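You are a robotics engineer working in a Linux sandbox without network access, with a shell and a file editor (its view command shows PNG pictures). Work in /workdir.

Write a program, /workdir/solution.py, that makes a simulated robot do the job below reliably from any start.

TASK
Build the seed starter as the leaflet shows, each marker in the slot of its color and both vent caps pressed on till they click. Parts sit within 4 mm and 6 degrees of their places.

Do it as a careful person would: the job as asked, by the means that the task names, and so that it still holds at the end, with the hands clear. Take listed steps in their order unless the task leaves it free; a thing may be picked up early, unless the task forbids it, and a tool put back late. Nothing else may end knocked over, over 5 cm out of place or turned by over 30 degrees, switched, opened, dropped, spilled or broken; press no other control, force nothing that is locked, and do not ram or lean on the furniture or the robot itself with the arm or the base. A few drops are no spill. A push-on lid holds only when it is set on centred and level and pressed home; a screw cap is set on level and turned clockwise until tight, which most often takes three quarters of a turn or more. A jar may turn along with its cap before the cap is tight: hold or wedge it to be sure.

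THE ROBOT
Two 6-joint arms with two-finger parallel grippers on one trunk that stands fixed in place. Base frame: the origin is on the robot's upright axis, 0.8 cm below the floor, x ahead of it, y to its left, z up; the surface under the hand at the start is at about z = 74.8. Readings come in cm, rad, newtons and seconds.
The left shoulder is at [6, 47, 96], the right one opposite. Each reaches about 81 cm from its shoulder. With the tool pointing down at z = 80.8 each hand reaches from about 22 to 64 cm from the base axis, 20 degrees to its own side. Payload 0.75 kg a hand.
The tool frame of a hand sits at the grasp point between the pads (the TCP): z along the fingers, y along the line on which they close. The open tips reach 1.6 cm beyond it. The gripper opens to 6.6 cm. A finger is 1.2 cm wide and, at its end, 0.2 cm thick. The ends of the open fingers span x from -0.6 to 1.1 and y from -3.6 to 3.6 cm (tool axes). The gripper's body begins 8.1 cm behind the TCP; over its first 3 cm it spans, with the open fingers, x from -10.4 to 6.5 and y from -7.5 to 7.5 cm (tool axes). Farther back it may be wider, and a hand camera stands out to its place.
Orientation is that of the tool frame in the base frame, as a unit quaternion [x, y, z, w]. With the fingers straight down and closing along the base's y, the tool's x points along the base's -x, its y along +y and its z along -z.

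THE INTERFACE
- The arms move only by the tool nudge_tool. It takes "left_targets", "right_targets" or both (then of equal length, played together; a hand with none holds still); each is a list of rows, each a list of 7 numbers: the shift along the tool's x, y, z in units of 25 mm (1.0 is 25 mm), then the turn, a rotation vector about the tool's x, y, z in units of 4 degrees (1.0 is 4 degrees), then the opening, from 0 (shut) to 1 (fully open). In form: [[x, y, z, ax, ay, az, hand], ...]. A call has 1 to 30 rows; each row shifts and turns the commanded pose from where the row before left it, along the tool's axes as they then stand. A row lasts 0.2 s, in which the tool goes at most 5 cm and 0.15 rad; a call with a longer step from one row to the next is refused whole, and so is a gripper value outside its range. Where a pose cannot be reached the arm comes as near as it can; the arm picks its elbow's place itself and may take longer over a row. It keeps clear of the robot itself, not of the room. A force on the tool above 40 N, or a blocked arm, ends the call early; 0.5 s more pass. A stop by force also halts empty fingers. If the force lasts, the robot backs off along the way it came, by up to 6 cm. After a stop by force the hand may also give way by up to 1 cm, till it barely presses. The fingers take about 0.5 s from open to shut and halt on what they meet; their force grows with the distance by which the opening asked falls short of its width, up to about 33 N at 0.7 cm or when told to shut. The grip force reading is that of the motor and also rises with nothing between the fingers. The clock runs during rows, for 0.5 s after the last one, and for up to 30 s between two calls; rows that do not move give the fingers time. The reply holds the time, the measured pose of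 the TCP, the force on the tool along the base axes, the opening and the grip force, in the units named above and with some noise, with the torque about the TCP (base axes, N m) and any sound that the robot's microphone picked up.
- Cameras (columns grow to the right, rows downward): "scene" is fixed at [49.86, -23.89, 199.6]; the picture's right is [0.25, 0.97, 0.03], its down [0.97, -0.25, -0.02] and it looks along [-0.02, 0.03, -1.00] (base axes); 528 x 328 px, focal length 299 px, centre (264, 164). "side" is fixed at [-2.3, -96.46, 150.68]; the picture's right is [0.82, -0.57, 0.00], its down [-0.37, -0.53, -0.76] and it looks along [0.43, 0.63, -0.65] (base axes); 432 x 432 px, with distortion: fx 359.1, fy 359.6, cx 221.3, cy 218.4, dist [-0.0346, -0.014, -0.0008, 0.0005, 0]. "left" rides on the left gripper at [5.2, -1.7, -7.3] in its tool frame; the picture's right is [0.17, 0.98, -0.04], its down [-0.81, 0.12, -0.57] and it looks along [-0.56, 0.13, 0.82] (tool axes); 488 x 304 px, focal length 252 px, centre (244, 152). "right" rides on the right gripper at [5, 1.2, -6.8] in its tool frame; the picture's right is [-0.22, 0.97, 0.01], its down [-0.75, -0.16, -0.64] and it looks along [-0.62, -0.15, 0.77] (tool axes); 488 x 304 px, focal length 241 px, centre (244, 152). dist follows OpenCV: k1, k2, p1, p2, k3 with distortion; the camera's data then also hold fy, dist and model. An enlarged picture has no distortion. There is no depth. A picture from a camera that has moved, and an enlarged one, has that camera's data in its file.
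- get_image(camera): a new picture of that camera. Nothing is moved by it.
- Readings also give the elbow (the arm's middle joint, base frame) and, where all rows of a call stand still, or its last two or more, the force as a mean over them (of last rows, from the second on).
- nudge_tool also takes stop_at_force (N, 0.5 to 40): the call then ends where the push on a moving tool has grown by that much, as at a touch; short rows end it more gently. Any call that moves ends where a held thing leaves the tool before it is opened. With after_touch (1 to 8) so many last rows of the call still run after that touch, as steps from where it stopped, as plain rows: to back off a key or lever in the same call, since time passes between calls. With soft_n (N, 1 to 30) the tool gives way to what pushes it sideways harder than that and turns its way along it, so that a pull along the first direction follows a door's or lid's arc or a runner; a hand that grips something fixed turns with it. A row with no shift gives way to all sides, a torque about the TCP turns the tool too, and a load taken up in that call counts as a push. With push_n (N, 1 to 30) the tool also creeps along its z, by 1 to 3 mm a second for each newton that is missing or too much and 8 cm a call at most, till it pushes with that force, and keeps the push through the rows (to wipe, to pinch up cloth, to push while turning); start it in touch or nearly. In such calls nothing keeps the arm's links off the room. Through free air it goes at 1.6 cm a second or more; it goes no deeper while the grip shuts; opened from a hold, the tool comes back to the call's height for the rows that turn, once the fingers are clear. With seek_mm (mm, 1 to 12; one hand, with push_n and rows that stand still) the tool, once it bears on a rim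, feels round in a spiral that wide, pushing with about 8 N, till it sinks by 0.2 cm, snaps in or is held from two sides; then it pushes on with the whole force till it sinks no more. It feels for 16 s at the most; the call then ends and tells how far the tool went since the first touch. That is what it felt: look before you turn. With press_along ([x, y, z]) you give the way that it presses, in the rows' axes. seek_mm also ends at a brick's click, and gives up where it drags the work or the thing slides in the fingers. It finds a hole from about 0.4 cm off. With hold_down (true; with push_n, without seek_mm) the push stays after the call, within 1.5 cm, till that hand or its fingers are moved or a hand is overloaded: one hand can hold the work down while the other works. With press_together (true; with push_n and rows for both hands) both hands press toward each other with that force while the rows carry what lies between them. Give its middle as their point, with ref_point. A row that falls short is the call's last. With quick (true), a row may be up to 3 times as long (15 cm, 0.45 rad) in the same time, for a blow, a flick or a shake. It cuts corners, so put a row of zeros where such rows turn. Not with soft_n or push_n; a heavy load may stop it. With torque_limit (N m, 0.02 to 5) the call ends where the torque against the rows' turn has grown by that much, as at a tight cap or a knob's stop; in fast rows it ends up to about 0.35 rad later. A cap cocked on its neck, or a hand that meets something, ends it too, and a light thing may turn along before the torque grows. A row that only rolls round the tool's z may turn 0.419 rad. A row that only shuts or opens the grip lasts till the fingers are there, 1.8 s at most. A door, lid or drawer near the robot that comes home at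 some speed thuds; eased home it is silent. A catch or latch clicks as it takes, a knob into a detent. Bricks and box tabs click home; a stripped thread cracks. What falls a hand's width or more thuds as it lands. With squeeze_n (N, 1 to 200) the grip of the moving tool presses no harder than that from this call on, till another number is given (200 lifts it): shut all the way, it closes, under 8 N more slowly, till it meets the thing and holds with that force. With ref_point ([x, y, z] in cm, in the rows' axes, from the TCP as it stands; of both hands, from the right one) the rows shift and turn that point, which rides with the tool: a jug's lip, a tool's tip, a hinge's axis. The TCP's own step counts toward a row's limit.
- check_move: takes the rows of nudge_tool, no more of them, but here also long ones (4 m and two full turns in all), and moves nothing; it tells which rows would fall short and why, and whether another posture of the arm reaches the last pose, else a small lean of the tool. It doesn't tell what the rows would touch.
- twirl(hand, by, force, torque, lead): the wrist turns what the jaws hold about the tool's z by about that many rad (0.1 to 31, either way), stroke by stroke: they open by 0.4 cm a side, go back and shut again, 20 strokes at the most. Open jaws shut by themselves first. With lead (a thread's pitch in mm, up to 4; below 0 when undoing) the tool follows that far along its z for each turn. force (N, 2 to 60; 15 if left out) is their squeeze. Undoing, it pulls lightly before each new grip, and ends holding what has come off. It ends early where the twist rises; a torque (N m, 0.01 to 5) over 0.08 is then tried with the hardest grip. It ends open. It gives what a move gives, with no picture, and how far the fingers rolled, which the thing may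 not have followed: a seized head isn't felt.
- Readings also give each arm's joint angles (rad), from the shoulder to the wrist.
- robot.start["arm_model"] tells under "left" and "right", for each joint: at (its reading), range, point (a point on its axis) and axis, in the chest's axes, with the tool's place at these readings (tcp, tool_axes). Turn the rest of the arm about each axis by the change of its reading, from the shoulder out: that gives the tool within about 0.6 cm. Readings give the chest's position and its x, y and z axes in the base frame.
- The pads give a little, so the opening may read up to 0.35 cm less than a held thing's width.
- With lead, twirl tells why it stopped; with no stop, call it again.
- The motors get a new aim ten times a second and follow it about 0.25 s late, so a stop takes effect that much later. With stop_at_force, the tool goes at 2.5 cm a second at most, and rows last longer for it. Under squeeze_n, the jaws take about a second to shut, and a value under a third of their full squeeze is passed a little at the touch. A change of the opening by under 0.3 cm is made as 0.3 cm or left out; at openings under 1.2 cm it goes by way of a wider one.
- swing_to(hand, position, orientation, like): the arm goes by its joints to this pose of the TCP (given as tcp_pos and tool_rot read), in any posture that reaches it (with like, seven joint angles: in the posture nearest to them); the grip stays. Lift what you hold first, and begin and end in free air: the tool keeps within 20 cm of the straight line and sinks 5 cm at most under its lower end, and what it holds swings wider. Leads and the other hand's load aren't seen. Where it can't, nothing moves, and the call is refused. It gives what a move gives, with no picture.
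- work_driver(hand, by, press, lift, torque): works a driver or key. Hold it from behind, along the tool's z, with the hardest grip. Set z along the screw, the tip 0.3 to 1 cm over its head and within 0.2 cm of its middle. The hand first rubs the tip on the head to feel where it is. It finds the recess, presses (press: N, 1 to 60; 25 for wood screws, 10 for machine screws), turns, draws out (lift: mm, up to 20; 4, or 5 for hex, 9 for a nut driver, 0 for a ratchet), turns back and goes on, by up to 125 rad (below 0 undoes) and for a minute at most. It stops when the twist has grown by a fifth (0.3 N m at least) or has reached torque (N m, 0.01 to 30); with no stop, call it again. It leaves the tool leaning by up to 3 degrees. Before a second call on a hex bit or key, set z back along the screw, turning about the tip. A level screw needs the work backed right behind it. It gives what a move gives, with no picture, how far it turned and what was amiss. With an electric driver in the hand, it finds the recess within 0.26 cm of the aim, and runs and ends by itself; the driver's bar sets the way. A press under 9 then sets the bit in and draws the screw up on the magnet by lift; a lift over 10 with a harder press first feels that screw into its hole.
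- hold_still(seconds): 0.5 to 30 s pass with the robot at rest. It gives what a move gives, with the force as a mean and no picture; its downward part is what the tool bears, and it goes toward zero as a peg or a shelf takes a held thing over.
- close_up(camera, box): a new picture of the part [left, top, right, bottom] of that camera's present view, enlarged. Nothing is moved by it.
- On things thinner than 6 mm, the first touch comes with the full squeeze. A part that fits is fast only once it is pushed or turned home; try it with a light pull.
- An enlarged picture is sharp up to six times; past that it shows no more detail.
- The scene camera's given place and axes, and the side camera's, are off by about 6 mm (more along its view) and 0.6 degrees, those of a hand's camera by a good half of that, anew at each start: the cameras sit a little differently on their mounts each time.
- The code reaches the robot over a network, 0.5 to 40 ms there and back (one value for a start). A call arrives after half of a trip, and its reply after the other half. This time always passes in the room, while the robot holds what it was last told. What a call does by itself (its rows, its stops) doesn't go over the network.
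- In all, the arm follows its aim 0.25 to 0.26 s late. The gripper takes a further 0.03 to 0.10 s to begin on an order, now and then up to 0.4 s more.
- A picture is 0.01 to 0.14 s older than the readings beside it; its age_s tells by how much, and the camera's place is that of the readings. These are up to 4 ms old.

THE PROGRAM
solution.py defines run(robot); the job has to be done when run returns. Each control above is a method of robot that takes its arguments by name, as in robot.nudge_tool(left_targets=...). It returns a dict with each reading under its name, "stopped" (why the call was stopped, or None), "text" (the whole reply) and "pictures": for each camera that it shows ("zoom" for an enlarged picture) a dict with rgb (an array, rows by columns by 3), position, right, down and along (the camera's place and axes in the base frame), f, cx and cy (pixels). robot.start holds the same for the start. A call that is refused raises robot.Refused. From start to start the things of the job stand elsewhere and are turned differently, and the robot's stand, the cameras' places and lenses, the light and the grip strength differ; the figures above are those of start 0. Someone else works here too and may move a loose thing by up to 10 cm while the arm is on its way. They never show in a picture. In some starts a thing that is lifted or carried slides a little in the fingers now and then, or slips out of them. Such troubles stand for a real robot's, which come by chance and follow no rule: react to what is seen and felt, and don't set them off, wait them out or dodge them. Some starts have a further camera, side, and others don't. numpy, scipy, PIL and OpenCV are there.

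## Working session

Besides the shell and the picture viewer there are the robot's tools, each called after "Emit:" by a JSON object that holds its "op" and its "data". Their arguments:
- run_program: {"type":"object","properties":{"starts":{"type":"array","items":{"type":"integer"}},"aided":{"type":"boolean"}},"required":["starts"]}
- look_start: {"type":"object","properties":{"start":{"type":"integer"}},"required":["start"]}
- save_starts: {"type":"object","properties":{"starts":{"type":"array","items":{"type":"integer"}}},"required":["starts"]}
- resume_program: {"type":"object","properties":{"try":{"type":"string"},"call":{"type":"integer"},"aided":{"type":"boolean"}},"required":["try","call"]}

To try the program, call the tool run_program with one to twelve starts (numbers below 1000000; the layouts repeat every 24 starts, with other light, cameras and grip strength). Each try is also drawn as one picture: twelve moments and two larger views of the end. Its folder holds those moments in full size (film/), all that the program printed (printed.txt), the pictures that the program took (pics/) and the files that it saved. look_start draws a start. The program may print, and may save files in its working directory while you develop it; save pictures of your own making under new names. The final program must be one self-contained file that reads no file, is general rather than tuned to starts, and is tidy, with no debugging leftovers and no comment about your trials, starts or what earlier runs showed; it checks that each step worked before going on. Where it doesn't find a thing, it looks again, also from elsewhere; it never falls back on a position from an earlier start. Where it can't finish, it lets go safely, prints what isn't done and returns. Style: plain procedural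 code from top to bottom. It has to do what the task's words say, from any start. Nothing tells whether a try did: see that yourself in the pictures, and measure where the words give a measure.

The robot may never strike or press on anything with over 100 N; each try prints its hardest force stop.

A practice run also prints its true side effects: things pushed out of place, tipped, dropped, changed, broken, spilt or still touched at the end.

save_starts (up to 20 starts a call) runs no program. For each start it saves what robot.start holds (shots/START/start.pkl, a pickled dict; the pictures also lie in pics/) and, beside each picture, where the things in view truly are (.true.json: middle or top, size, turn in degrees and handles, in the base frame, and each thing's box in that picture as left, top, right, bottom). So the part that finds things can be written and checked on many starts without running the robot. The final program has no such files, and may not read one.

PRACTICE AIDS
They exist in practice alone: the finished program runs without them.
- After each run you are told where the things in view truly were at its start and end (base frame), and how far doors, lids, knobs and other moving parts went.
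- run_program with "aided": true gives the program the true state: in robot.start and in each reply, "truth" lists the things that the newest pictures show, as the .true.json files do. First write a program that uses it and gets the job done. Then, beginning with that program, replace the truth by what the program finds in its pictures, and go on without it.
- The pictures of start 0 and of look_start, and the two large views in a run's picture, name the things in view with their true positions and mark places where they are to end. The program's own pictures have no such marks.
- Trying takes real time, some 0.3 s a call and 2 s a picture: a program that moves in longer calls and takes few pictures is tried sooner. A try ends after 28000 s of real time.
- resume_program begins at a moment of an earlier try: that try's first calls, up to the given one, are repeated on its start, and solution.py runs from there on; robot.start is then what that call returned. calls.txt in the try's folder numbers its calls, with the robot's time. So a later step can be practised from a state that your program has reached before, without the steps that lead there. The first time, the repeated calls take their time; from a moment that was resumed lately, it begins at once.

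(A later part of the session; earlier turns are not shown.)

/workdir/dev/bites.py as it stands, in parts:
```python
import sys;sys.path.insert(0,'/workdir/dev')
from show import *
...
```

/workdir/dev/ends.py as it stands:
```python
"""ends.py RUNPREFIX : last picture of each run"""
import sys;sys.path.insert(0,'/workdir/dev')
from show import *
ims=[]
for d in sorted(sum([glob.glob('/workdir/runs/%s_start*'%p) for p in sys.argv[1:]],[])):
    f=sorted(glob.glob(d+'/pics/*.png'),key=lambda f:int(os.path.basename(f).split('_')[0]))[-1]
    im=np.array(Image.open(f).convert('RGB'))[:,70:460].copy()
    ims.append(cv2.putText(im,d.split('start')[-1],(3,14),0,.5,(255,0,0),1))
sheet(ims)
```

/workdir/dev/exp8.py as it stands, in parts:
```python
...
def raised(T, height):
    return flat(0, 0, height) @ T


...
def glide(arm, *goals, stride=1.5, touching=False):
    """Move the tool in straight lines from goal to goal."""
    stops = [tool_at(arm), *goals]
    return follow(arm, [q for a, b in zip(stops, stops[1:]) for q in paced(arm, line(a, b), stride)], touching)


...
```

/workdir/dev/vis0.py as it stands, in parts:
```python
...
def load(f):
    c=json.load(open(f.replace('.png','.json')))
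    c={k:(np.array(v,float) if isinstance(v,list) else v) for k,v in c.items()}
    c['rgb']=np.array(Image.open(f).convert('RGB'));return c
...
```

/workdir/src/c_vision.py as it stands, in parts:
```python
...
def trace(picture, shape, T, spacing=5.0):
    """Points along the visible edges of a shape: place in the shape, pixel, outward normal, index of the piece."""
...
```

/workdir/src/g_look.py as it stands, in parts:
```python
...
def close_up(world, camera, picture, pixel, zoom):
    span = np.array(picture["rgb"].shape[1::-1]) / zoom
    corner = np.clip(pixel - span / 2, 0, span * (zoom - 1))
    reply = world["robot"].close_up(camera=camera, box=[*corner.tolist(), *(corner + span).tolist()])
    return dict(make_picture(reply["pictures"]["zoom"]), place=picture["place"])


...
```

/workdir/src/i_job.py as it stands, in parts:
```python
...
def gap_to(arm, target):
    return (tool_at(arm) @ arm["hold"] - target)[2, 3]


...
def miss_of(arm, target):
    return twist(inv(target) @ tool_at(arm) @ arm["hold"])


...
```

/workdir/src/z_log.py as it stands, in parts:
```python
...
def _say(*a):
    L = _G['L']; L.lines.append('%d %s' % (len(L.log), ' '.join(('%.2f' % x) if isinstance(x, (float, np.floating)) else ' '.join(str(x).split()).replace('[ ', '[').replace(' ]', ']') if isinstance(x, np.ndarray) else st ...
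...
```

Emit:
{"op": "resume_program", "data": {"try": "050_start112", "call": 380, "aided": true}}

```text
start 112: the program ran to its end; ended at 642 s after 6 calls; force stops 0; side effects: ss pot4 is still touched; picture: runs/051_start112/film.png
truly, at the start (base frame, cm): water reservoir middle [48.6, -4.9, 75.2], turned -85.0 degrees; deck leg middle [63.6, 0.6, 76.3], turned 168.0 degrees; deck leg middle [37.2, -53.7, 76.3], turned -131.0 degrees; deck leg middle [31.8, -17.8, 76.3], turned 145.0 degrees; deck leg middle [41.0, -55.6, 76.3], turned 141.0 degrees; pot deck middle [57.0, 24.2, 75.0], turned -88.0 degrees; sown pot middle [33.0, 3.2, 76.8], turned 5.0 degrees; tomato marker middle [36.1, -41.0, 77.2], turned -86.0 degrees; sown pot middle [32.2, -4.4, 76.8], turned 46.0 degrees; squash marker middle [35.3, -28.9, 77.2], turned -86.0 degrees; sown pot middle [40.7, 35.9, 76.8], turned 20.0 degrees; basil marker middle [36.4, -49.2, 77.2], turned -86.0 degrees; sown pot middle [39.9, 11.7, 76.8], turned -60.0 degrees; carrot marker middle [35.6, -32.9, 77.2], turned -86.0 degrees; sown pot middle [38.5, 22.6, 76.8], turned 162.0 degrees; radish marker middle [36.1, -45.1, 77.2], turned -86.0 degrees
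truly, at the end (base frame, cm): water reservoir middle [46.3, -5.9, 75.2], turned -107.0 degrees; deck leg middle [52.6, 3.1, 76.7], turned 100.0 degrees; deck leg middle [46.7, -16.9, 76.7], turned 160.0 degrees; deck leg middle [40.0, -15.0, 76.7], turned 140.0 degrees; pot deck middle [46.4, -6.0, 79.3], turned -107.0 degrees; sown pot middle [33.0, 3.2, 76.8], turned 5.0 degrees; tomato marker middle [36.1, -41.0, 77.2], turned -86.0 degrees; sown pot middle [32.2, -4.4, 76.8], turned 46.0 degrees; squash marker middle [35.3, -28.9, 77.2], turned -86.0 degrees; sown pot middle [45.0, 1.3, 77.1], turned -25.0 degrees; basil marker middle [36.4, -49.2, 77.2], turned -86.0 degrees; sown pot middle [39.9, 11.7, 76.8], turned -60.0 degrees; carrot marker middle [35.6, -32.9, 77.2], turned -86.0 degrees; sown pot middle [51.9, -0.9, 80.8], turned 100.0 degrees; radish marker middle [36.1, -45.1, 77.2], turned -86.0 degrees; sown pot middle [41.3, -11.5, 77.2], turned -82.0 degrees
{'name': 'sown pot', 'centre': [45.0, 1.3, 77.1], 'size': [4.8, 4.8, 6.0], 'yaw': -25.0, 'tilt': 0, 'foot_top_z': [74.1, 80.1]}
{'name': 'sown pot', 'centre': [39.9, 11.7, 76.8], 'size': [4.8, 4.8, 6.0], 'yaw': -60.0, 'tilt': 0, 'foot_top_z': [73.8, 79.8]}
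{'name': 'sown pot', 'centre': [51.6, -0.6, 82.0], 'size': [4.8, 4.8, 6.0], 'yaw': 100.0, 'tilt': 2, 'foot_top_z': [78.9, 85.1]}
{'name': 'sown pot', 'centre': [41.3, -11.5, 77.2], 'size': [4.8, 4.8, 6.0], 'yaw': -82.0, 'tilt': 1, 'foot_top_z': [74.1, 80.2]}

[51.81, -0.97, 84.29] [1.5, -1.1, 1.5] [0.803, 0.935, 0.0, 0.874, 0.026, 0.838, -0.045]
{'name': 'pot deck', 'centre': [46.4, -6.0, 79.3], 'size': [24.2, 17.4, 2.5], 'yaw': -107.0, 'tilt': 0, 'foot_top_z': [78.0, 80.5]}
{'name': 'sown pot', 'centre': [33.0, 3.2, 76.8], 'size': [4.8, 4.8, 6.0], 'yaw': 5.0, 'tilt': 0, 'foot_top_z': [73.8, 79.8]}
{'name': 'sown pot', 'centre': [32.2, -4.4, 76.8], 'size': [4.8, 4.8, 6.0], 'yaw': 46.0, 'tilt': 0, 'foot_top_z': [73.8, 79.8]}
{'name': 'sown pot', 'centre': [45.0, 1.3, 77.1], 'size': [4.8, 4.8, 6.0], 'yaw': -25.0, 'tilt': 0, 'foot_top_z': [74.1, 80.1]}
{'name': 'sown pot', 'centre': [39.9, 11.7, 76.8], 'size': [4.8, 4.8, 6.0], 'yaw': -60.0, 'tilt': 0, 'foot_top_z': [73.8, 79.8]}
{'name': 'sown pot', 'centre': [51.9, -0.9, 81.7], 'size': [4.8, 4.8, 6.0], 'yaw': 100.0, 'tilt': 1, 'foot_top_z': [78.7, 84.8]}
{'name': 'sown pot', 'centre': [41.3, -11.5, 77.2], 'size': [4.8, 4.8, 6.0], 'yaw': -82.0, 'tilt': 1, 'foot_top_z': [74.1, 80.2]}

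[51.79, -0.91, 83.44] [-0.2, -0.4, 1.7] [0.803, 0.946, 0.0, 0.883, 0.026, 0.819, -0.045]
{'name': 'pot deck', 'centre': [46.4, -6.0, 79.3], 'size': [24.2, 17.4, 2.5], 'yaw': -107.0, 'tilt': 0, 'foot_top_z': [78.0, 80.5]}
{'name': 'sown pot', 'centre': [33.0, 3.2, 76.8], 'size': [4.8, 4.8, 6.0], 'yaw': 5.0, 'tilt': 0, 'foot_top_z': [73.8, 79.8]}
{'name': 'sown pot', 'centre': [32.2, -4.4, 76.8], 'size': [4.8, 4.8, 6.0], 'yaw': 46.0, 'tilt': 0, 'foot_top_z': [73.8, 79.8]}
{'name': 'sown pot', 'centre': [45.0, 1.3, 77.1], 'size': [4.8, 4.8, 6.0], 'yaw': -25.0, 'tilt': 0, 'foot_top_z': [74.1, 80.1]}
{'name': 'sown pot', 'centre': [39.9, 11.7, 76.8], 'size': [4.8, 4.8, 6.0], 'yaw': -60.0, 'tilt': 0, 'foot_top_z': [73.8, 79.8]}
{'name': 'sown pot', 'centre': [51.9, -0.9, 80.8], 'size': [4.8, 4.8, 6.0], 'yaw': 100.0, 'tilt': 1, 'foot_top_z': [77.8, 83.9]}
{'name': 'sown pot', 'centre': [41.3, -11.5, 77.2], 'size': [4.8, 4.8, 6.0], 'yaw': -82.0, 'tilt': 1, 'foot_top_z': [74.1, 80.2]}
```

```bash
cd /workdir && ./ed <<'E'
ed('i','''    if gap_to(arm, target) < depth - 0.25:
        glide(arm, raised(target, DROP''','''    if kind == "pot":
        depth -= 0.4
        glide(arm, raised(target, depth - 1.1) @ inv(arm["hold"]), stride=0.7, touching=True)
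        _say('   deeper', miss_of(arm, target)[:3], arm["force"].round())
    if gap_to(arm, target) < depth - 0.25:
        glide(arm, raised(target, DROP''',
'''range(0 if kind == "marker" else 3)''','''range(0 if kind in ("pot", "marker") else 3)''',
'''"pot": 6, "marker": 17''','''"pot": 9, "marker": 17''')
E
./mk; python3 dev/bites.py dome 044 048 049 | cut -c1-100; python3 dev/bites.py deck 044 048 049 | cut -c1-100
```

```text
16
049_117 661 r bend 0.60 bite [ 0.31 -0.17 -0.13] out 0.41 lat 0.00 dz -0.37 daim [ 11   8 -20] dq [ 
048_111 689 r bend 0.71 bite [-0.17 -0.09 -0.38] out 0.26 lat 0.15 dz -0.64 daim [ 15   2 -16] dq [ 
049_116 678 r bend 0.75 bite [ 0.15  0.07 -0.51] out 0.33 lat -0.02 dz -0.78 daim [ 14   4 -19] dq [
/044_80 795 r bend 0.81 bite [ 0.11 -0.04 -0.24] out 0.22 lat 0.00 dz -0.63 daim [ 18  -1 -15] dq [ 
/044_84 721 r bend 0.84 bite [ 0.17  0.11 -0.2 ] out 0.24 lat 0.09 dz -0.62 daim [ 17   0 -17] dq [ 
048_108 588 r bend 0.85 bite [ 0.03  0.13 -0.49] out 0.19 lat 0.08 dz -0.78 daim [ 18  -5 -11] dq [ 
049_113 805 r bend 0.89 bite [ 0.14 -0.07 -0.43] out 0.24 lat 0.09 dz -0.77 daim [ 16   1 -19] dq [ 
049_114 579 r bend 0.91 bite [ 0.01 -0.1  -0.52] out 0.25 lat -0.01 dz -0.85 daim [ 16   3 -18] dq [
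/044_74 958 r bend 0.95 bite [ 0.09 -0.18 -0.21] out 0.28 lat -0.02 dz -0.65 daim [ 19  -2 -16] dq [
048_106 704 r bend 1.02 bite [ 0.13  0.13 -0.26] out 0.28 lat 0.01 dz -0.54 daim [ 15   5 -21] dq [1
049_113 648 r bend 1.06 bite [ 0.08 -0.1  -0.5 ] out 0.31 lat -0.03 dz -0.85 daim [ 15   6 -22] dq [
048_107 751 r bend 1.13 bite [0.36 0.26 0.22] out 0.39 lat 0.03 dz -0.09 daim [ 19  -2 -15] dq [  5 
049_115 689 r bend 1.16 bite [ 0.27  0.09 -0.63] out 0.40 lat 0.08 dz -1.01 daim [ 20   0 -20] dq [ 
048_110 734 r bend 1.17 bite [-0.43  0.03  0.13] out 0.44 lat 0.06 dz -0.21 daim [ 19  -2 -17] dq [ 
/044_82 744 r bend 1.28 bite [ 0.21 -0.01 -0.24] out 0.26 lat 0.09 dz -0.58 daim [ 18   2 -20] dq [ 
048_109 630 r bend 1.47 bite [ 0.23  0.   -0.25] out 0.35 lat 0.06 dz -0.65 daim [ 21  -1 -20] dq [ 
18
049_115 307 l bend 0.34 bite [ 0.04 -0.01 -0.64] out 0.03 lat -0.02 dz -1.07 daim [ 15   1 -16] dq [
048_111 281 l bend 0.43 bite [-0.06 -0.15 -0.41] out 0.18 lat 0.03 dz -0.83 daim [ 11   9 -23] dq [ 
049_112 265 l bend 0.53 bite [-0.07  0.02 -0.55] out 0.09 lat -0.00 dz -0.96 daim [ 13   5 -18] dq [
048_110 306 l bend 0.54 bite [-0.05  0.01 -0.49] out 0.08 lat 0.05 dz -0.78 daim [ 16  -3 -10] dq [ 
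048_109 251 l bend 0.56 bite [ 0.02 -0.03 -0.45] out 0.03 lat -0.00 dz -0.80 daim [ 16  -2 -13] dq [
/044_85 247 l bend 0.56 bite [-0.05 -0.01 -0.46] out 0.11 lat 0.00 dz -0.85 daim [ 17  -3 -11] dq [ 
/044_74 230 l bend 0.59 bite [ 0.01  0.04 -0.34] out 0.09 lat 0.00 dz -0.60 daim [ 15   0 -14] dq [ 
049_116 268 l bend 0.60 bite [-0.01 -0.02 -0.51] out 0.14 lat 0.01 dz -0.83 daim [ 10  11 -23] dq [ 
049_117 241 l bend 0.63 bite [-0.01  0.05 -0.37] out 0.11 lat 0.01 dz -0.62 daim [ 16  -2 -12] dq [1
048_107 246 l bend 0.64 bite [ 0.05 -0.02 -0.45] out 0.08 lat -0.00 dz -0.78 daim [ 18  -4 -12] dq [
048_106 299 l bend 0.75 bite [-0.08 -0.   -0.62] out 0.12 lat 0.04 dz -1.04 daim [ 15   3 -18] dq [ 
/044_82 288 l bend 0.77 bite [ 0.05 -0.   -0.47] out 0.08 lat 0.02 dz -0.67 daim [ 13   3 -16] dq [ 
049_113 279 l bend 0.87 bite [ 0.06 -0.01 -0.58] out 0.08 lat 0.00 dz -0.96 daim [ 17  -1 -15] dq [ 
/044_79 279 l bend 0.90 bite [ 0.02 -0.03 -0.52] out 0.05 lat 0.02 dz -0.92 daim [ 17   0 -17] dq [ 
049_114 226 l bend 0.95 bite [ 0.01  0.07 -0.64] out 0.00 lat -0.01 dz -1.06 daim [ 17   0 -12] dq [
/044_80 260 l bend 0.98 bite [ 0.04 -0.04 -0.51] out 0.07 lat 0.03 dz -0.92 daim [ 16   3 -19] dq [ 
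048_108 216 l bend 1.15 bite [-0.01  0.11 -0.48] out 0.18 lat -0.05 dz -0.78 daim [ 16   2 -18] dq [
/044_84 256 l bend 1.17 bite [-0.    0.02 -0.42] out 0.09 lat -0.05 dz -0.76 daim [ 16   5 -23] dq [
```

Emit:
{"op": "run_program", "data": {"starts": [112,118,119,120,121,122]}}

```text
start 112: the program ran to its end; ended at 1203 s after 797 calls; force stops 0; side effects: none; picture: runs/052_start112/film.png
truly, at the start (base frame, cm): water reservoir middle [48.6, -4.9, 75.2], turned -85.0 degrees; deck leg middle [63.6, 0.6, 76.3], turned 168.0 degrees; deck leg middle [37.2, -53.7, 76.3], turned -131.0 degrees; deck leg middle [31.8, -17.8, 76.3], turned 145.0 degrees; deck leg middle [41.0, -55.6, 76.3], turned 141.0 degrees; pot deck middle [57.0, 24.2, 75.0], turned -88.0 degrees; sown pot middle [33.0, 3.2, 76.8], turned 5.0 degrees; tomato marker middle [36.1, -41.0, 77.2], turned -86.0 degrees; sown pot middle [32.2, -4.4, 76.8], turned 46.0 degrees; squash marker middle [35.3, -28.9, 77.2], turned -86.0 degrees; sown pot middle [40.7, 35.9, 76.8], turned 20.0 degrees; basil marker middle [36.4, -49.2, 77.2], turned -86.0 degrees; sown pot middle [39.9, 11.7, 76.8], turned -60.0 degrees; carrot marker middle [35.6, -32.9, 77.2], turned -86.0 degrees; sown pot middle [38.5, 22.6, 76.8], turned 162.0 degrees; radish marker middle [36.1, -45.1, 77.2], turned -86.0 degrees
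truly, at the end (base frame, cm): water reservoir middle [45.9, -5.8, 75.2], turned -108.0 degrees; deck leg middle [52.3, 3.1, 76.7], turned 107.0 degrees; deck leg middle [45.7, 5.2, 76.7], turned -9.0 degrees; deck leg middle [39.4, -14.7, 76.7], turned 159.0 degrees; deck leg middle [46.0, -16.8, 76.7], turned -170.0 degrees; pot deck middle [45.9, -5.7, 79.3], turned -108.0 degrees; sown pot middle [49.1, -6.9, 77.1], turned -45.0 degrees; tomato marker middle [54.4, -1.5, 81.2], turned 72.0 degrees; sown pot middle [47.3, -13.0, 77.1], turned 45.0 degrees; squash marker middle [52.4, -7.7, 81.2], turned -108.0 degrees; sown pot middle [40.6, -10.9, 77.1], turned -148.0 degrees; basil marker middle [50.3, -14.0, 81.2], turned -108.0 degrees; sown pot middle [51.2, -0.6, 77.1], turned -80.0 degrees; carrot marker middle [41.5, 2.6, 81.2], turned -108.0 degrees; sown pot middle [44.6, 1.6, 77.1], turned 145.0 degrees; radish marker middle [39.1, -3.5, 81.2], turned -108.0 degrees
The seed starter is built.

start 118: the program ran to its end; ended at 1136 s after 786 calls; force stops 0; side effects: none; picture: runs/052_start118/film.png
truly, at the start (base frame, cm): water reservoir middle [46.6, -7.1, 76.4], turned 179.0 degrees; deck leg middle [34.3, 7.9, 77.5], turned -126.0 degrees; deck leg middle [43.0, -43.7, 77.5], turned 71.0 degrees; deck leg middle [32.0, -22.1, 77.5], turned 167.0 degrees; deck leg middle [46.8, -28.6, 77.5], turned -133.0 degrees; pot deck middle [55.2, 25.3, 76.2], turned -91.0 degrees; sown pot middle [45.2, 8.2, 77.9], turned -80.0 degrees; tomato marker middle [38.4, -32.6, 78.4], turned -94.0 degrees; sown pot middle [32.9, 23.0, 77.9], turned 136.0 degrees; squash marker middle [39.2, -20.2, 78.4], turned -94.0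 degrees; sown pot middle [30.9, 30.6, 77.9], turned 75.0 degrees; basil marker middle [37.5, -40.9, 78.4], turned -94.0 degrees; sown pot middle [47.4, 47.2, 77.9], turned -43.0 degrees; carrot marker middle [38.9, -24.4, 78.4], turned -94.0 degrees; sown pot middle [41.4, 25.9, 77.9], turned -91.0 degrees; radish marker middle [37.8, -36.7, 78.4], turned -94.0 degrees
truly, at the end (base frame, cm): water reservoir middle [42.6, -6.2, 76.4], turned -169.0 degrees; deck leg middle [52.4, -0.8, 77.8], turned -128.0 degrees; deck leg middle [32.8, -11.7, 77.8], turned 74.0 degrees; deck leg middle [31.5, -4.7, 77.8], turned 163.0 degrees; deck leg middle [53.7, -7.8, 77.9], turned -147.0 degrees; pot deck middle [42.6, -6.2, 80.5], turned -169.0 degrees; sown pot middle [49.6, -8.3, 78.4], turned -70.0 degrees; tomato marker middle [50.6, -12.1, 82.5], turned -169.0 degrees; sown pot middle [35.4, -3.9, 78.3], turned 131.0 degrees; squash marker middle [44.0, -12.9, 82.5], turned -169.0 degrees; sown pot middle [43.3, -9.7, 78.3], turned -69.0 degrees; basil marker middle [37.5, -14.6, 82.5], turned -169.0 degrees; sown pot middle [36.6, -10.9, 78.3], turned -139.0 degrees; carrot marker middle [47.9, 1.8, 82.5], turned -169.0 degrees; sown pot middle [42.0, -2.7, 78.3], turned -124.0 degrees; radish marker middle [41.4, 0.6, 82.5], turned -169.0 degrees
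The seed starter is built.

start 119: the program ran to its end; ended at 1177 s after 774 calls; force stops 0; side effects: none; picture: runs/052_start119/film.png
truly, at the start (base frame, cm): water reservoir middle [47.9, -6.3, 75.7], turned -73.0 degrees; deck leg middle [31.0, -11.3, 76.7], turned 14.0 degrees; deck leg middle [64.5, -20.8, 76.7], turned 66.0 degrees; deck leg middle [60.5, -23.8, 76.7], turned 4.0 degrees; deck leg middle [36.3, -21.8, 76.7], turned -172.0 degrees; pot deck middle [65.6, 28.2, 75.5], turned -86.0 degrees; sown pot middle [46.9, 18.0, 77.2], turned 72.0 degrees; tomato marker middle [35.4, -37.4, 77.6], turned -108.0 degrees; sown pot middle [47.2, 27.9, 77.2], turned 21.0 degrees; squash marker middle [39.1, -26.1, 77.6], turned -108.0 degrees; sown pot middle [30.1, 23.5, 77.2], turned 88.0 degrees; basil marker middle [32.7, -44.8, 77.6], turned -108.0 degrees; sown pot middle [32.1, 15.4, 77.2], turned 174.0 degrees; carrot marker middle [37.8, -29.9, 77.6], turned -108.0 degrees; sown pot middle [32.8, -0.7, 77.2], turned 68.0 degrees; radish marker middle [33.9, -41.1, 77.6], turned -108.0 degrees
truly, at the end (base frame, cm): water reservoir middle [44.8, -4.9, 75.6], turned -106.0 degrees; deck leg middle [38.8, -13.7, 77.1], turned -61.0 degrees; deck leg middle [44.3, 5.8, 77.1], turned 101.0 degrees; deck leg middle [50.9, 4.0, 77.1], turned 30.0 degrees; deck leg middle [45.3, -15.5, 77.1], turned -115.0 degrees; pot deck middle [44.9, -4.8, 79.6], turned -106.0 degrees; sown pot middle [49.8, 0.7, 77.6], turned 65.0 degrees; tomato marker middle [53.4, -0.5, 81.5], turned -106.0 degrees; sown pot middle [41.6, -3.9, 77.5], turned 4.0 degrees; squash marker middle [51.6, -6.6, 81.5], turned -106.0 degrees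; sown pot middle [43.3, 2.3, 77.5], turned 85.0 degrees; basil marker middle [49.5, -12.7, 81.5], turned -106.0 degrees; sown pot middle [48.3, -5.6, 77.5], turned -80.0 degrees; carrot marker middle [40.3, 3.2, 81.5], turned -106.0 degrees; sown pot middle [46.5, -11.9, 77.5], turned 65.0 degrees; radish marker middle [38.6, -3.0, 81.5], turned -106.0 degrees
The seed starter is built.

start 120: the program ran to its end; ended at 1259 s after 809 calls; force stops 0; side effects: none; picture: runs/052_start120/film.png
truly, at the start (base frame, cm): water reservoir middle [50.7, -18.1, 76.4], turned 83.0 degrees; deck leg middle [49.6, -38.1, 77.5], turned 176.0 degrees; deck leg middle [30.3, -63.7, 77.5], turned -38.0 degrees; deck leg middle [20.7, -38.3, 77.5], turned -16.0 degrees; deck leg middle [32.1, -26.0, 77.5], turned -179.0 degrees; pot deck middle [66.4, 16.3, 76.2], turned -112.0 degrees; sown pot middle [30.2, -6.6, 78.0], turned 16.0 degrees; tomato marker middle [27.5, -47.6, 78.5], turned -90.0 degrees; sown pot middle [51.8, 29.6, 78.0], turned 41.0 degrees; squash marker middle [27.4, -34.6, 78.5], turned -90.0 degrees; sown pot middle [38.5, 0.7, 78.0], turned 3.0 degrees; basil marker middle [27.2, -56.2, 78.5], turned -90.0 degrees; sown pot middle [29.8, -17.4, 78.0], turned -32.0 degrees; carrot marker middle [27.5, -39.0, 78.5], turned -90.0 degrees; sown pot middle [43.5, 18.4, 78.0], turned 70.0 degrees; radish marker middle [27.2, -51.9, 78.5], turned -90.0 degrees
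truly, at the end (base frame, cm): water reservoir middle [37.4, -6.2, 76.4], turned 71.0 degrees; deck leg middle [37.5, 5.6, 77.9], turned -131.0 degrees; deck leg middle [30.2, -15.4, 77.9], turned 44.0 degrees; deck leg middle [44.5, 3.1, 77.9], turned -81.0 degrees; deck leg middle [37.2, -17.8, 77.9], turned -171.0 degrees; pot deck middle [37.5, -6.1, 80.7], turned -109.0 degrees; sown pot middle [34.0, -4.7, 78.4], turned 8.0 degrees; tomato marker middle [46.5, -1.9, 82.7], turned -109.0 degrees; sown pot middle [36.2, 1.7, 78.4], turned 40.0 degrees; squash marker middle [44.7, -8.6, 82.7], turned -109.0 degrees; sown pot middle [41.0, -7.3, 78.4], turned -6.0 degrees; basil marker middle [41.9, -15.0, 82.7], turned 71.0 degrees; sown pot middle [38.7, -14.0, 78.4], turned -22.0 degrees; carrot marker middle [32.6, 3.0, 82.7], turned -109.0 degrees; sown pot middle [31.7, -11.4, 78.4], turned 33.0 degrees; radish marker middle [30.7, -3.7, 82.7], turned 71.0 degrees
The seed starter is built.

start 121: the program ran to its end; ended at 1078 s after 715 calls; force stops 0; side effects: none; picture: runs/052_start121/film.png
truly, at the start (base frame, cm): water reservoir middle [55.4, -1.9, 75.2], turned 21.0 degrees; deck leg middle [45.5, -17.0, 76.2], turned -149.0 degrees; deck leg middle [38.4, -14.7, 76.2], turned -141.0 degrees; deck leg middle [39.0, -39.8, 76.2], turned -147.0 degrees; deck leg middle [38.0, -32.1, 76.2], turned -177.0 degrees; pot deck middle [64.5, 32.2, 75.0], turned -69.0 degrees; sown pot middle [33.6, 25.9, 76.7], turned 4.0 degrees; tomato marker middle [44.8, -36.7, 77.2], turned -69.0 degrees; sown pot middle [47.1, 26.7, 76.7], turned -57.0 degrees; squash marker middle [40.5, -25.6, 77.2], turned -69.0 degrees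; sown pot middle [29.0, 38.0, 76.7], turned -142.0 degrees; basil marker middle [47.4, -44.2, 77.2], turned -69.0 degrees; sown pot middle [48.4, 17.0, 76.7], turned 171.0 degrees; carrot marker middle [41.9, -29.3, 77.2], turned -69.0 degrees; sown pot middle [36.5, 14.7, 76.7], turned -12.0 degrees; radish marker middle [45.9, -40.5, 77.2], turned -69.0 degrees
truly, at the end (base frame, cm): water reservoir middle [43.8, -4.7, 75.2], turned 15.0 degrees; deck leg middle [34.8, -10.7, 76.6], turned -103.0 degrees; deck leg middle [54.5, -5.3, 76.6], turned -139.0 degrees; deck leg middle [52.8, 1.3, 76.6], turned -85.0 degrees; deck leg middle [33.0, -4.1, 76.6], turned -174.0 degrees; pot deck middle [43.7, -4.6, 79.1], turned -165.0 degrees; sown pot middle [36.4, -2.9, 77.1], turned 6.0 degrees; tomato marker middle [51.7, -9.3, 81.0], turned 15.0 degrees; sown pot middle [38.4, -9.6, 77.1], turned -102.0 degrees; squash marker middle [45.4, -11.0, 81.0], turned 15.0 degrees; sown pot middle [44.5, -7.9, 77.1], turned 114.0 degrees; basil marker middle [39.2, -12.7, 81.0], turned 15.0 degrees; sown pot middle [49.0, 0.4, 77.1], turned 153.0 degrees; carrot marker middle [48.2, 3.4, 81.0], turned 15.0 degrees; sown pot middle [50.9, -6.3, 77.1], turned -12.0 degrees; radish marker middle [42.0, 1.8, 81.0], turned 15.0 degrees
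The seed starter is built.

start 122: the program ran to its end; ended at 1125 s after 725 calls; force stops 0; side effects: none; picture: runs/052_start122/film.png
truly, at the start (base frame, cm): water reservoir middle [44.3, -9.4, 76.0], turned -110.0 degrees; deck leg middle [37.9, -52.7, 77.0], turned 111.0 degrees; deck leg middle [31.4, -1.4, 77.0], turned -83.0 degrees; deck leg middle [26.9, -25.6, 77.0], turned -137.0 degrees; deck leg middle [35.9, -26.1, 77.0], turned -24.0 degrees; pot deck middle [66.0, 20.7, 75.8], turned 1.0 degrees; sown pot middle [40.2, 8.8, 77.5], turned -101.0 degrees; tomato marker middle [32.7, -42.6, 78.0], turned -105.0 degrees; sown pot middle [35.1, 30.2, 77.5], turned 158.0 degrees; squash marker middle [35.7, -31.3, 78.0], turned -105.0 degrees; sown pot middle [31.7, 17.2, 77.5], turned -30.0 degrees; basil marker middle [30.5, -50.0, 78.0], turned -105.0 degrees; sown pot middle [61.4, -16.8, 77.5], turned 52.0 degrees; carrot marker middle [34.7, -35.0, 78.0], turned -105.0 degrees; sown pot middle [31.3, 6.8, 77.5], turned 161.0 degrees; radish marker middle [31.5, -46.3, 78.0], turned -103.0 degrees
truly, at the end (base frame, cm): water reservoir middle [43.3, -8.5, 76.0], turned -89.0 degrees; deck leg middle [46.8, -18.5, 77.4], turned 136.0 degrees; deck leg middle [46.4, 1.5, 77.4], turned -134.0 degrees; deck leg middle [40.1, -18.6, 77.4], turned -62.0 degrees; deck leg middle [39.8, 1.4, 77.4], turned -26.0 degrees; pot deck middle [43.2, -8.6, 79.9], turned -89.0 degrees; sown pot middle [40.0, -15.1, 77.9], turned -116.0 degrees; tomato marker middle [49.6, -2.1, 81.7], turned -89.0 degrees; sown pot middle [39.8, -8.6, 77.9], turned 122.0 degrees; squash marker middle [49.7, -8.5, 81.7], turned -89.0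 degrees; sown pot middle [39.7, -2.4, 77.9], turned -8.0 degrees; basil marker middle [50.2, -14.7, 81.7], turned -89.0 degrees; sown pot middle [46.7, -14.8, 77.9], turned 52.0 degrees; carrot marker middle [36.6, -2.5, 81.7], turned -89.0 degrees; sown pot middle [46.6, -8.4, 77.9], turned 156.0 degrees; radish marker middle [36.3, -8.8, 81.7], turned -89.0 degrees
The seed starter is built.
```

```bash
cd /workdir; ./s 052; python3 dev/ends.py 052; grep -h deeper runs/052_*/trace.txt | awk '{print $5}' | tr -d ']' | sort -n | tr '\n' ' '
```

```text
112: | | | legL> capR> resR> | legL. legR. legR.f legR. | decL. | potL. potL. potL. potL. potR. potR. | redR... yelR. oraR. limR. pinR. bluRs. | domR.... | capL..ppp(snap)p capR.(snap)f.p 1838s The seed starter is built.
118: | | | resL> | legR. legR.f legR.f legR.ff | decL. | potR.s potL. potL. potL[SLIP@346][place!@346] | potL> potL. potL. potL. | oraR. pinRs. limRs. bluR. redRss. yelR. | domR.. | capL..pp(snap)p capR..p(snap)p 1767s The seed starter is built.
119: | | | resR> | legR.f legR.f legR.f legR.f | decL. | potR[SLIP@249][place!@249] | potL.s potL. potL. potL. potR. | potR. | redR. limR. yelR. oraR.. pinR.s. bluR. | domRs.. | capL..p(snap)p capR.(snap)f.p 1783s The seed starter is built.
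120: | | | | potR> potL> potL> capL> resR> | legR.ff legR.f legR.ff legR.ff | decL. | potL. potL. potL. potL. potL. potR. | redRs. bluR. pinR. limR. oraRs. yelRs. | domR..f | capL..pp(snap)p capR..p(snap)p 1958s The seed starter is built.
121: | | | legR> capR> resR> | legR. legR. legR. legR. | decL. | potR.s potL. potL. potL. potL. potL. | oraRs. pinR. yelR. bluR. redR. limR. | domR.. | capR..pp(snap)p capL..p(snap)p 1651s The seed starter is built.
122: | | | resR> | legL.ff legR.f legR.f legR.ff | decL[PICK!@217] | decL.f | potL. potL.s potL.s potR.s potR. potR.s | redR. limR. pinRss. yelR. bluR. oraR. | domR..f | capR..pp(snap)p capR.(snap).p 1847s The seed starter is built.
2.27 2.27 2.29 2.33 2.41 2.46 2.46 2.47 2.52 2.56 2.56 2.56 2.6 2.61 2.61 2.64 2.66 2.67 2.73 2.74 2.75 2.75 2.75 2.76 2.81 2.81 2.82 2.85 2.86 2.87 2.88 2.94 2.95 3.02 3.03 3.19 
```

View /workdir/pics/a.png

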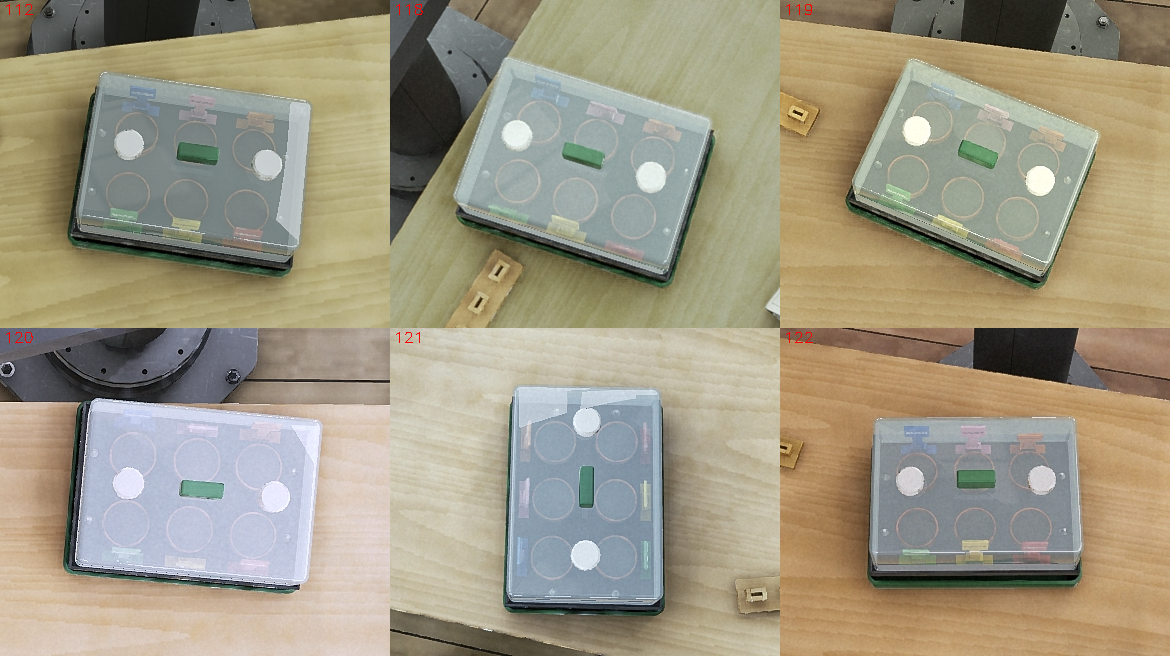

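```bash
cd /workdir && tail -32 runs/052_start112/trace.txt | grep -v recheck | cut -c1-150; grep -h -A1 "SLID" runs/052_start122/trace.txt | cut -c1-100 | head -14; cat > solution.py <<'E'
def run(robot):
    for r in (robot.close_up(camera="scene", box=[270, 110, 340, 154]),):
        for t in r["truth"]:
            print(t["name"], t["centre"], t["yaw"], t["tilt"], t["foot_top_z"])
E
python3 - <<'E'
import sys; sys.path.insert(0,'/workdir/dev')
import pickle
L=pickle.load(open('/workdir/runs/052_start118/log.pkl','rb'))
b=L['log'][-1]['kw']['box'];s=open('/workdir/solution.py').read().replace('[270, 110, 340, 154]',str(b));open('/workdir/solution.py','w').write(s)
E
```

```text
747    pressed [-0.04 -0.02 -0.15] [-0. 2. 9.]
748    pressed [-0.12 0.06 -0.16] [2. -2. 15.]
749    pressed [-0.14 0.1 -0.21] [6. -5. 17.]
750   TEXT heard: snap
750    pressed [-0.18 0.09 -0.29] [4. -4. 22.]
754     fit#627 confirm 0.38 14 [-0.39 -0.03 -0.05] [-0.1 -0.2 0.]
754     fit#628 spot_host 0.86 139 [-0.02 0.2 -0.1] [-0.1 -0. -0.]
754    confirm 0.38 [-0.11 -0.03 0.15] 0.01
754  press_home ok
754  place ok
754 PICK cap right [45. -50.] lean 0.13 w 3.02 to 0
757     fit#630 spot 0.71 42 [-0.03 0.19 0.] [-0. -0. -0.]
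759     fit#631 spot 0.94 44 [-0.04 0.06 -0.02] [0. -0. 0.]
762  picked width 2.87
764     fit#632 load 1.00 40 [0.01 0.04 -0.03] [0.7 0.1 -0.]
767     fit#634 load 0.83 76 [0. 0.01 -0.] [0.5 0.1 -0.]
767     fit#636 spot_host 0.85 81 [0.18 0.22 0.01] [-0. 0. 0.5]
767     fit#637 seat_from_hand 0.91 127 [-0.02 0.01 0.05] [0. 0. -0.]
777    pecks 7 bite [0.18 0.02 -0.19] [-6. -7. 3.]
778   TEXT the right : [0.1, -0.04, -0.1] | heard: snap | stop 3 (right hand): it sank; the commanded pose is now the measured one
778    felt [0.32 -0.19 -0.02 -0.01 0. -0.01] [-2. -4. 9.]
782     fit#638 confirm 0.95 38 [-0.24 0.11 0.03] [-0. 0.1 -0.]
782     fit#639 spot_host 0.91 96 [0.01 -0.16 -0.1] [-0.1 0.1 -0.1]
782    confirm 0.95 [0.01 0.07 0.17] 0.01
790    pecks 5 bite [0.15 0.14 -0.17] [-5. -7. 2.]
791    pressed [0.07 0.17 -0.22] [2. 1. 11.]
795     fit#641 confirm 0.95 38 [0.07 -0.01 0.02] [0.8 -0.5 0.]
795     fit#642 spot_host 0.91 95 [0.08 -0.21 -0.1] [-0.2 0.1 -0.]
795    confirm 0.95 [0. 0.09 0.19] 0.01
795  press_home ok
795  place ok
797 END real 1838 cpu 122
306     fit#194 SLID 0.77 78 [-0.15 -0.03 0.05] [-0.3 0.5 -0.2]
306    seated [-0.1 0.05 0.75 -0.01 0.01 0.]
--
329     fit#206 SLID 0.86 95 [-0.22 0.09 0.07] [0.4 1.6 -0.4]
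329    seated [-0.17 0.09 0.67 0.01 0.02 -0.]
--
353     fit#218 SLID 0.79 65 [-0.35 -0.38 0.26] [-0.8 0.9 -1.1]
353    seated [-0.49 -0.68 0.86 -0.02 0.03 -0.03]
--
404     fit#242 SLID 0.82 72 [-0.28 -0.19 0.22] [-0.4 1.7 -1.]
404    seated [-0.05 -0.36 1.58 -0. 0.03 -0.03]
--
484     fit#344 SLID 0.67 10 [0.91 -0.01 0.08] [-0.2 -12.5 -0.]
487     fit#365 SLID 0.99 73 [-0.89 0.01 0.11] [0.1 12.1 0.1]
```

Emit:
{"op": "resume_program", "data": {"try": "052_start118", "call": 785, "aided": true}}

```text
start 118: the program ran to its end; ended at 1136 s after 1 calls; force stops 0; side effects: none; picture: runs/053_start118/film.png
truly, at the start (base frame, cm): water reservoir middle [46.6, -7.1, 76.4], turned 179.0 degrees; deck leg middle [34.3, 7.9, 77.5], turned -126.0 degrees; deck leg middle [43.0, -43.7, 77.5], turned 71.0 degrees; deck leg middle [32.0, -22.1, 77.5], turned 167.0 degrees; deck leg middle [46.8, -28.6, 77.5], turned -133.0 degrees; pot deck middle [55.2, 25.3, 76.2], turned -91.0 degrees; sown pot middle [45.2, 8.2, 77.9], turned -80.0 degrees; tomato marker middle [38.4, -32.6, 78.4], turned -94.0 degrees; sown pot middle [32.9, 23.0, 77.9], turned 136.0 degrees; squash marker middle [39.2, -20.2, 78.4], turned -94.0 degrees; sown pot middle [30.9, 30.6, 77.9], turned 75.0 degrees; basil marker middle [37.5, -40.9, 78.4], turned -94.0 degrees; sown pot middle [47.4, 47.2, 77.9], turned -43.0 degrees; carrot marker middle [38.9, -24.4, 78.4], turned -94.0 degrees; sown pot middle [41.4, 25.9, 77.9], turned -91.0 degrees; radish marker middle [37.8, -36.7, 78.4], turned -94.0 degrees
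truly, at the end (base frame, cm): water reservoir middle [42.6, -6.2, 76.4], turned -169.0 degrees; deck leg middle [52.4, -0.8, 77.8], turned -128.0 degrees; deck leg middle [32.8, -11.7, 77.8], turned 74.0 degrees; deck leg middle [31.5, -4.7, 77.8], turned 163.0 degrees; deck leg middle [53.7, -7.8, 77.9], turned -147.0 degrees; pot deck middle [42.6, -6.2, 80.5], turned -169.0 degrees; sown pot middle [49.6, -8.3, 78.4], turned -70.0 degrees; tomato marker middle [50.6, -12.1, 82.5], turned -169.0 degrees; sown pot middle [35.4, -3.9, 78.3], turned 131.0 degrees; squash marker middle [44.0, -12.9, 82.5], turned -169.0 degrees; sown pot middle [43.3, -9.7, 78.3], turned -69.0 degrees; basil marker middle [37.5, -14.6, 82.5], turned -169.0 degrees; sown pot middle [36.6, -10.9, 78.3], turned -139.0 degrees; carrot marker middle [47.9, 1.8, 82.5], turned -169.0 degrees; sown pot middle [42.0, -2.7, 78.3], turned -124.0 degrees; radish marker middle [41.4, 0.6, 82.5], turned -169.0 degrees
water reservoir [42.6, -6.2, 76.4] -169.0 0 [74.9, 77.8]
deck leg [52.4, -0.8, 77.8] -128.0 0 [75.3, 80.4]
deck leg [32.8, -11.7, 77.8] 74.0 1 [75.3, 80.4]
deck leg [31.5, -4.7, 77.8] 163.0 0 [75.3, 80.4]
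deck leg [53.7, -7.8, 77.9] -147.0 1 [75.3, 80.4]
pot deck [42.6, -6.2, 80.5] -169.0 0 [79.2, 81.8]
sown pot [49.6, -8.3, 78.4] -70.0 3 [75.2, 81.7]
tomato marker [50.6, -12.1, 82.5] -169.0 6 [79.7, 85.2]
sown pot [35.4, -3.9, 78.3] 131.0 0 [75.3, 81.4]
squash marker [44.0, -12.9, 82.5] -169.0 6 [79.7, 85.2]
sown pot [43.3, -9.7, 78.3] -69.0 0 [75.3, 81.4]
basil marker [37.5, -14.6, 82.5] -169.0 6 [79.7, 85.2]
sown pot [36.6, -10.9, 78.3] -139.0 0 [75.3, 81.4]
carrot marker [47.9, 1.8, 82.5] -169.0 6 [79.7, 85.2]
sown pot [42.0, -2.7, 78.3] -124.0 0 [75.3, 81.4]
radish marker [41.4, 0.6, 82.5] -169.0 6 [79.7, 85.2]
```

```bash
cd /workdir && grep -n "SURVEY\|PICK dome" runs/052_start118/trace.txt | tail -4; python3 - <<'E'
import glob,pickle,collections
for d in sorted(glob.glob('/workdir/runs/0[234]*_start*')):
    try:L=pickle.load(open(d+'/log.pkl','rb'))
    except Exception:continue
    T=[c['r']['truth'] for c in L['log'] if c.get('r',{}).get('truth')]
    if not T:continue
    H=collections.defaultdict(list)
    for t in T:
        for x in t:
            if 'marker' in x['name'] and 80.3<x['centre'][2]<83.2:
                h=H[x['name'][:3]]
                if not h or h[-1]!=x['tilt']:h.append(x['tilt'])
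    if H:print(d[-11:],dict(H))
E
```

```text
321:468 SURVEY 22
455:648 SURVEY 22
457:650 PICK dome right [70. -33.] lean 0.38 w 1.49 to 0
481:702 SURVEY 22
/030_start1 {'car': [3, 2, 1, 2, 1, 2, 1, 2, 6, 0, 3, 6, 5, 6, 3, 4, 6, 9, 6, 10, 9, 6, 8, 6, 5, 6, 7, 6], 'rad': [3, 2, 6, 5, 6, 3, 4, 6, 9, 6, 10, 9, 6, 8, 6, 5, 6, 7, 6], 'tom': [1, 0, 10, 9, 6, 9, 6, 10, 9, 6, 8, 6, 5, 6, 7, 6], 'squ': [1, 0, 1, 0, 9, 6, 10, 9, 6, 8, 6, 5, 6, 7, 6], 'bas': [0, 1, 0, 8, 7, 6, 0, 6, 7, 6, 7, 6]}
030_start10 {'car': [2, 3, 5, 6, 7, 6, 5, 6, 8, 6, 7, 8, 6, 7, 8, 6, 3, 7, 8, 7, 8, 7, 6, 7, 6, 7, 6, 7, 6, 7, 6, 7], 'rad': [8, 4, 1, 0, 8, 6, 8, 6, 7, 8, 6, 7, 8, 6, 4, 7, 8, 7, 8, 7, 6, 7, 6, 7, 6, 7, 6, 7, 6, 7], 'bas': [8, 0, 1, 0, 3, 6, 7, 8, 6, 2, 7, 8, 5, 2, 6, 5, 6, 7, 6, 7, 6, 7, 6], 'tom': [8, 1, 0, 8, 6, 7, 8, 5, 8, 7, 8, 7, 6, 7, 6, 7, 6, 7, 6, 7, 6], 'squ': [7, 0, 7, 8, 7, 8, 7, 6, 7, 6, 7, 6, 7, 6, 7, 6]}
/030_start8 {'ast': [1, 6, 8, 3, 6], 'rad': [1, 0, 1, 0, 8, 6, 4, 5, 6, 4, 6, 4, 5, 6, 7, 4, 6, 8, 6], 'bas': [1, 0, 1, 0, 1, 6, 8, 6, 7, 6, 8, 6, 9, 6, 9, 8, 6, 8, 7, 6, 9, 6, 8, 2, 6], 'tom': [1, 0, 8, 6, 9, 6, 9, 8, 6, 8, 7, 6, 9, 6, 8, 6, 7, 6, 7, 6], 'car': [27, 26, 27, 30, 29, 30, 18, 17, 18, 13, 10, 11, 10, 8, 5, 6, 7, 6, 7, 6], 'squ': [1, 0]}
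044_start74 {'tom': [3, 1, 3, 8, 6, 8, 6, 4, 6, 10, 9, 6, 4, 6, 5, 6, 8, 7, 6, 7, 6, 7, 6], 'squ': [1, 0, 8, 6, 10, 9, 6, 4, 6, 5, 6, 8, 7, 6, 7, 6, 7, 6], 'bas': [8, 1, 0, 10, 9, 6, 4, 6, 5, 6, 8, 7, 6, 7, 6, 7, 6], 'rad': [8, 1, 6, 9, 6, 5, 6, 8, 7, 6, 7, 6], 'car': [8, 1, 6, 5, 6, 7, 6, 7, 6]}
044_start80 {'bas': [0, 1, 8, 9, 11, 10, 11, 10, 12, 10], 'rad': [0, 1, 0, 1, 0, 1, 0, 1, 0, 1, 0, 1, 0, 1, 0, 1, 4, 6, 7, 6, 7, 6], 'tom': [0, 1, 0, 1, 0, 6, 7, 6, 7, 6], 'car': [1, 0, 1, 0, 1, 0, 1, 0, 2, 3, 6, 7, 6, 7, 6, 7, 6], 'squ': [0, 1, 0, 6]}
044_start82 {'bas': [4, 2, 1, 0, 8, 6, 8, 7, 6, 5, 6, 7, 6, 7, 6, 7, 6, 7, 6], 'rad': [4, 2, 1, 0, 8, 6, 5, 6, 8, 2, 7, 6], 'tom': [4, 1, 2, 6, 5, 6, 8, 6, 7, 6, 7, 6, 7, 6, 7, 6], 'car': [4, 1, 2, 1, 0, 8, 1, 7, 6], 'squ': [5, 1, 2, 6, 7, 6]}
044_start84 {'car': [0, 8, 1, 2, 6, 7, 6, 4, 6, 7, 6], 'tom': [0, 1, 0, 3, 7, 6, 7, 6, 8, 7, 6], 'rad': [0, 1, 6, 7, 6, 4, 6, 7, 6], 'bas': [0, 1, 0, 6, 4, 6, 7, 6], 'squ': [0, 1, 0, 8, 7, 6]}
```

```bash
cd /workdir && cat > dev/tilts.py <<'E'
"""tilts.py RUN [from] : true marker tilts (signed by side, deck frame) whenever they change, with the trace line"""
import sys;sys.path.insert(0,'/workdir/dev')
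from show import *
run,L=load(sys.argv[1].replace('_','_start'));first=int(sys.argv[2]) if len(sys.argv)>2 else 0;end=int(sys.argv[3]) if len(sys.argv)>3 else 9999
notes={}
for l in open(run+'/trace.txt'):
    if any(k in l for k in ('PICK','pecks','felt','down','pressed','place','STRAIGHT','snap','deeper','lean ')):notes.setdefault(int(l.split()[0]),[]).append(' '.join(l.split()[1:])[:60].replace('0.','.'))
last=None
for i,c in enumerate(L['log'],1):
    t=c.get('r',{}).get('truth')
    if not t or i<first or i>end:continue
    s=' '.join('%s%d'%(x['name'][0],x['tilt']) for x in t if 'marker' in x['name'])
    d=[(x['centre'][:2],x['tilt']) for x in t if x['name']=='pot deck']
    s+=' D%s'%(' '.join(map(str,(*d[0][0],d[0][1]))) if d else '')
    if s!=last or i in notes:print(i,s if s!=last else '',' | '.join(notes.get(i,[])))
    last=s
E
python3 dev/tilts.py 044_84 690 760; python3 dev/tilts.py 044_80 770 830; python3 - <<'E'
import pickle
L=pickle.load(open('/workdir/runs/044_start84/log.pkl','rb'))
print([x for x in L['log'][700]['r']['truth'] if 'marker' in x['name'] or 'pot deck' in x['name']][:2])
E
```

```text
690 t6 s0 b6 c6 r6 D40.6 1.3 0 
702  PICK dome right [4. -39.] lean .25 w 1.46 to 0
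721 t8 s8 b4 c4 r4 D40.6 1.4 2 pecks 2 bite [.17 .11 -.2] [-4. -7. 1.]
722 t7 s7 b6 c6 r6 D40.6 1.7 0 
723  felt [.66 .29 -.07 -.01 -.04 -.02] [-3. -6. -.]
726 t6 s6 b6 c6 r6 D40.7 1.6 0 
728  place ok
739  PICK cap left [66. 13.] lean .62 w 3.02 to 0
755  pecks 2 bite [.05 -.08 -.36] [-2. 6. 2.]
756  down [.18 -.13 .08] [1. -3. 6.]
770 t6 s0 b10 c6 r6 D38.5 -0.3 0 
774  PICK dome right [47. -37.] lean .13 w 1.43 to 0
795  pecks 3 bite [.11 -.04 -.24] [-5. -9. 1.]
796 t7 s0 b10 c6 r7 D38.5 -0.2 0 
797  felt [.66 .02 -.28 -.01 -.03 -.01] [1. 2. 2.]
800 t6 s0 b10 c6 r6 D38.5 -0.2 0 
802  place ok
814  PICK cap left [33. 27.] lean .13 w 2.95 to 1
[{'name': 'pot deck', 'centre': [40.6, 1.3, 79.4], 'size': [24.3, 17.5, 2.5], 'yaw': -135.0, 'tilt': 0, 'foot_top_z': [78.2, 80.7]}, {'name': 'tomato marker', 'centre': [50.1, 1.1, 81.4], 'size': [2.9, 0.3, 5.4], 'yaw': -135.0, 'tilt': 6, 'foot_top_z': [78.6, 84.1]}]
```

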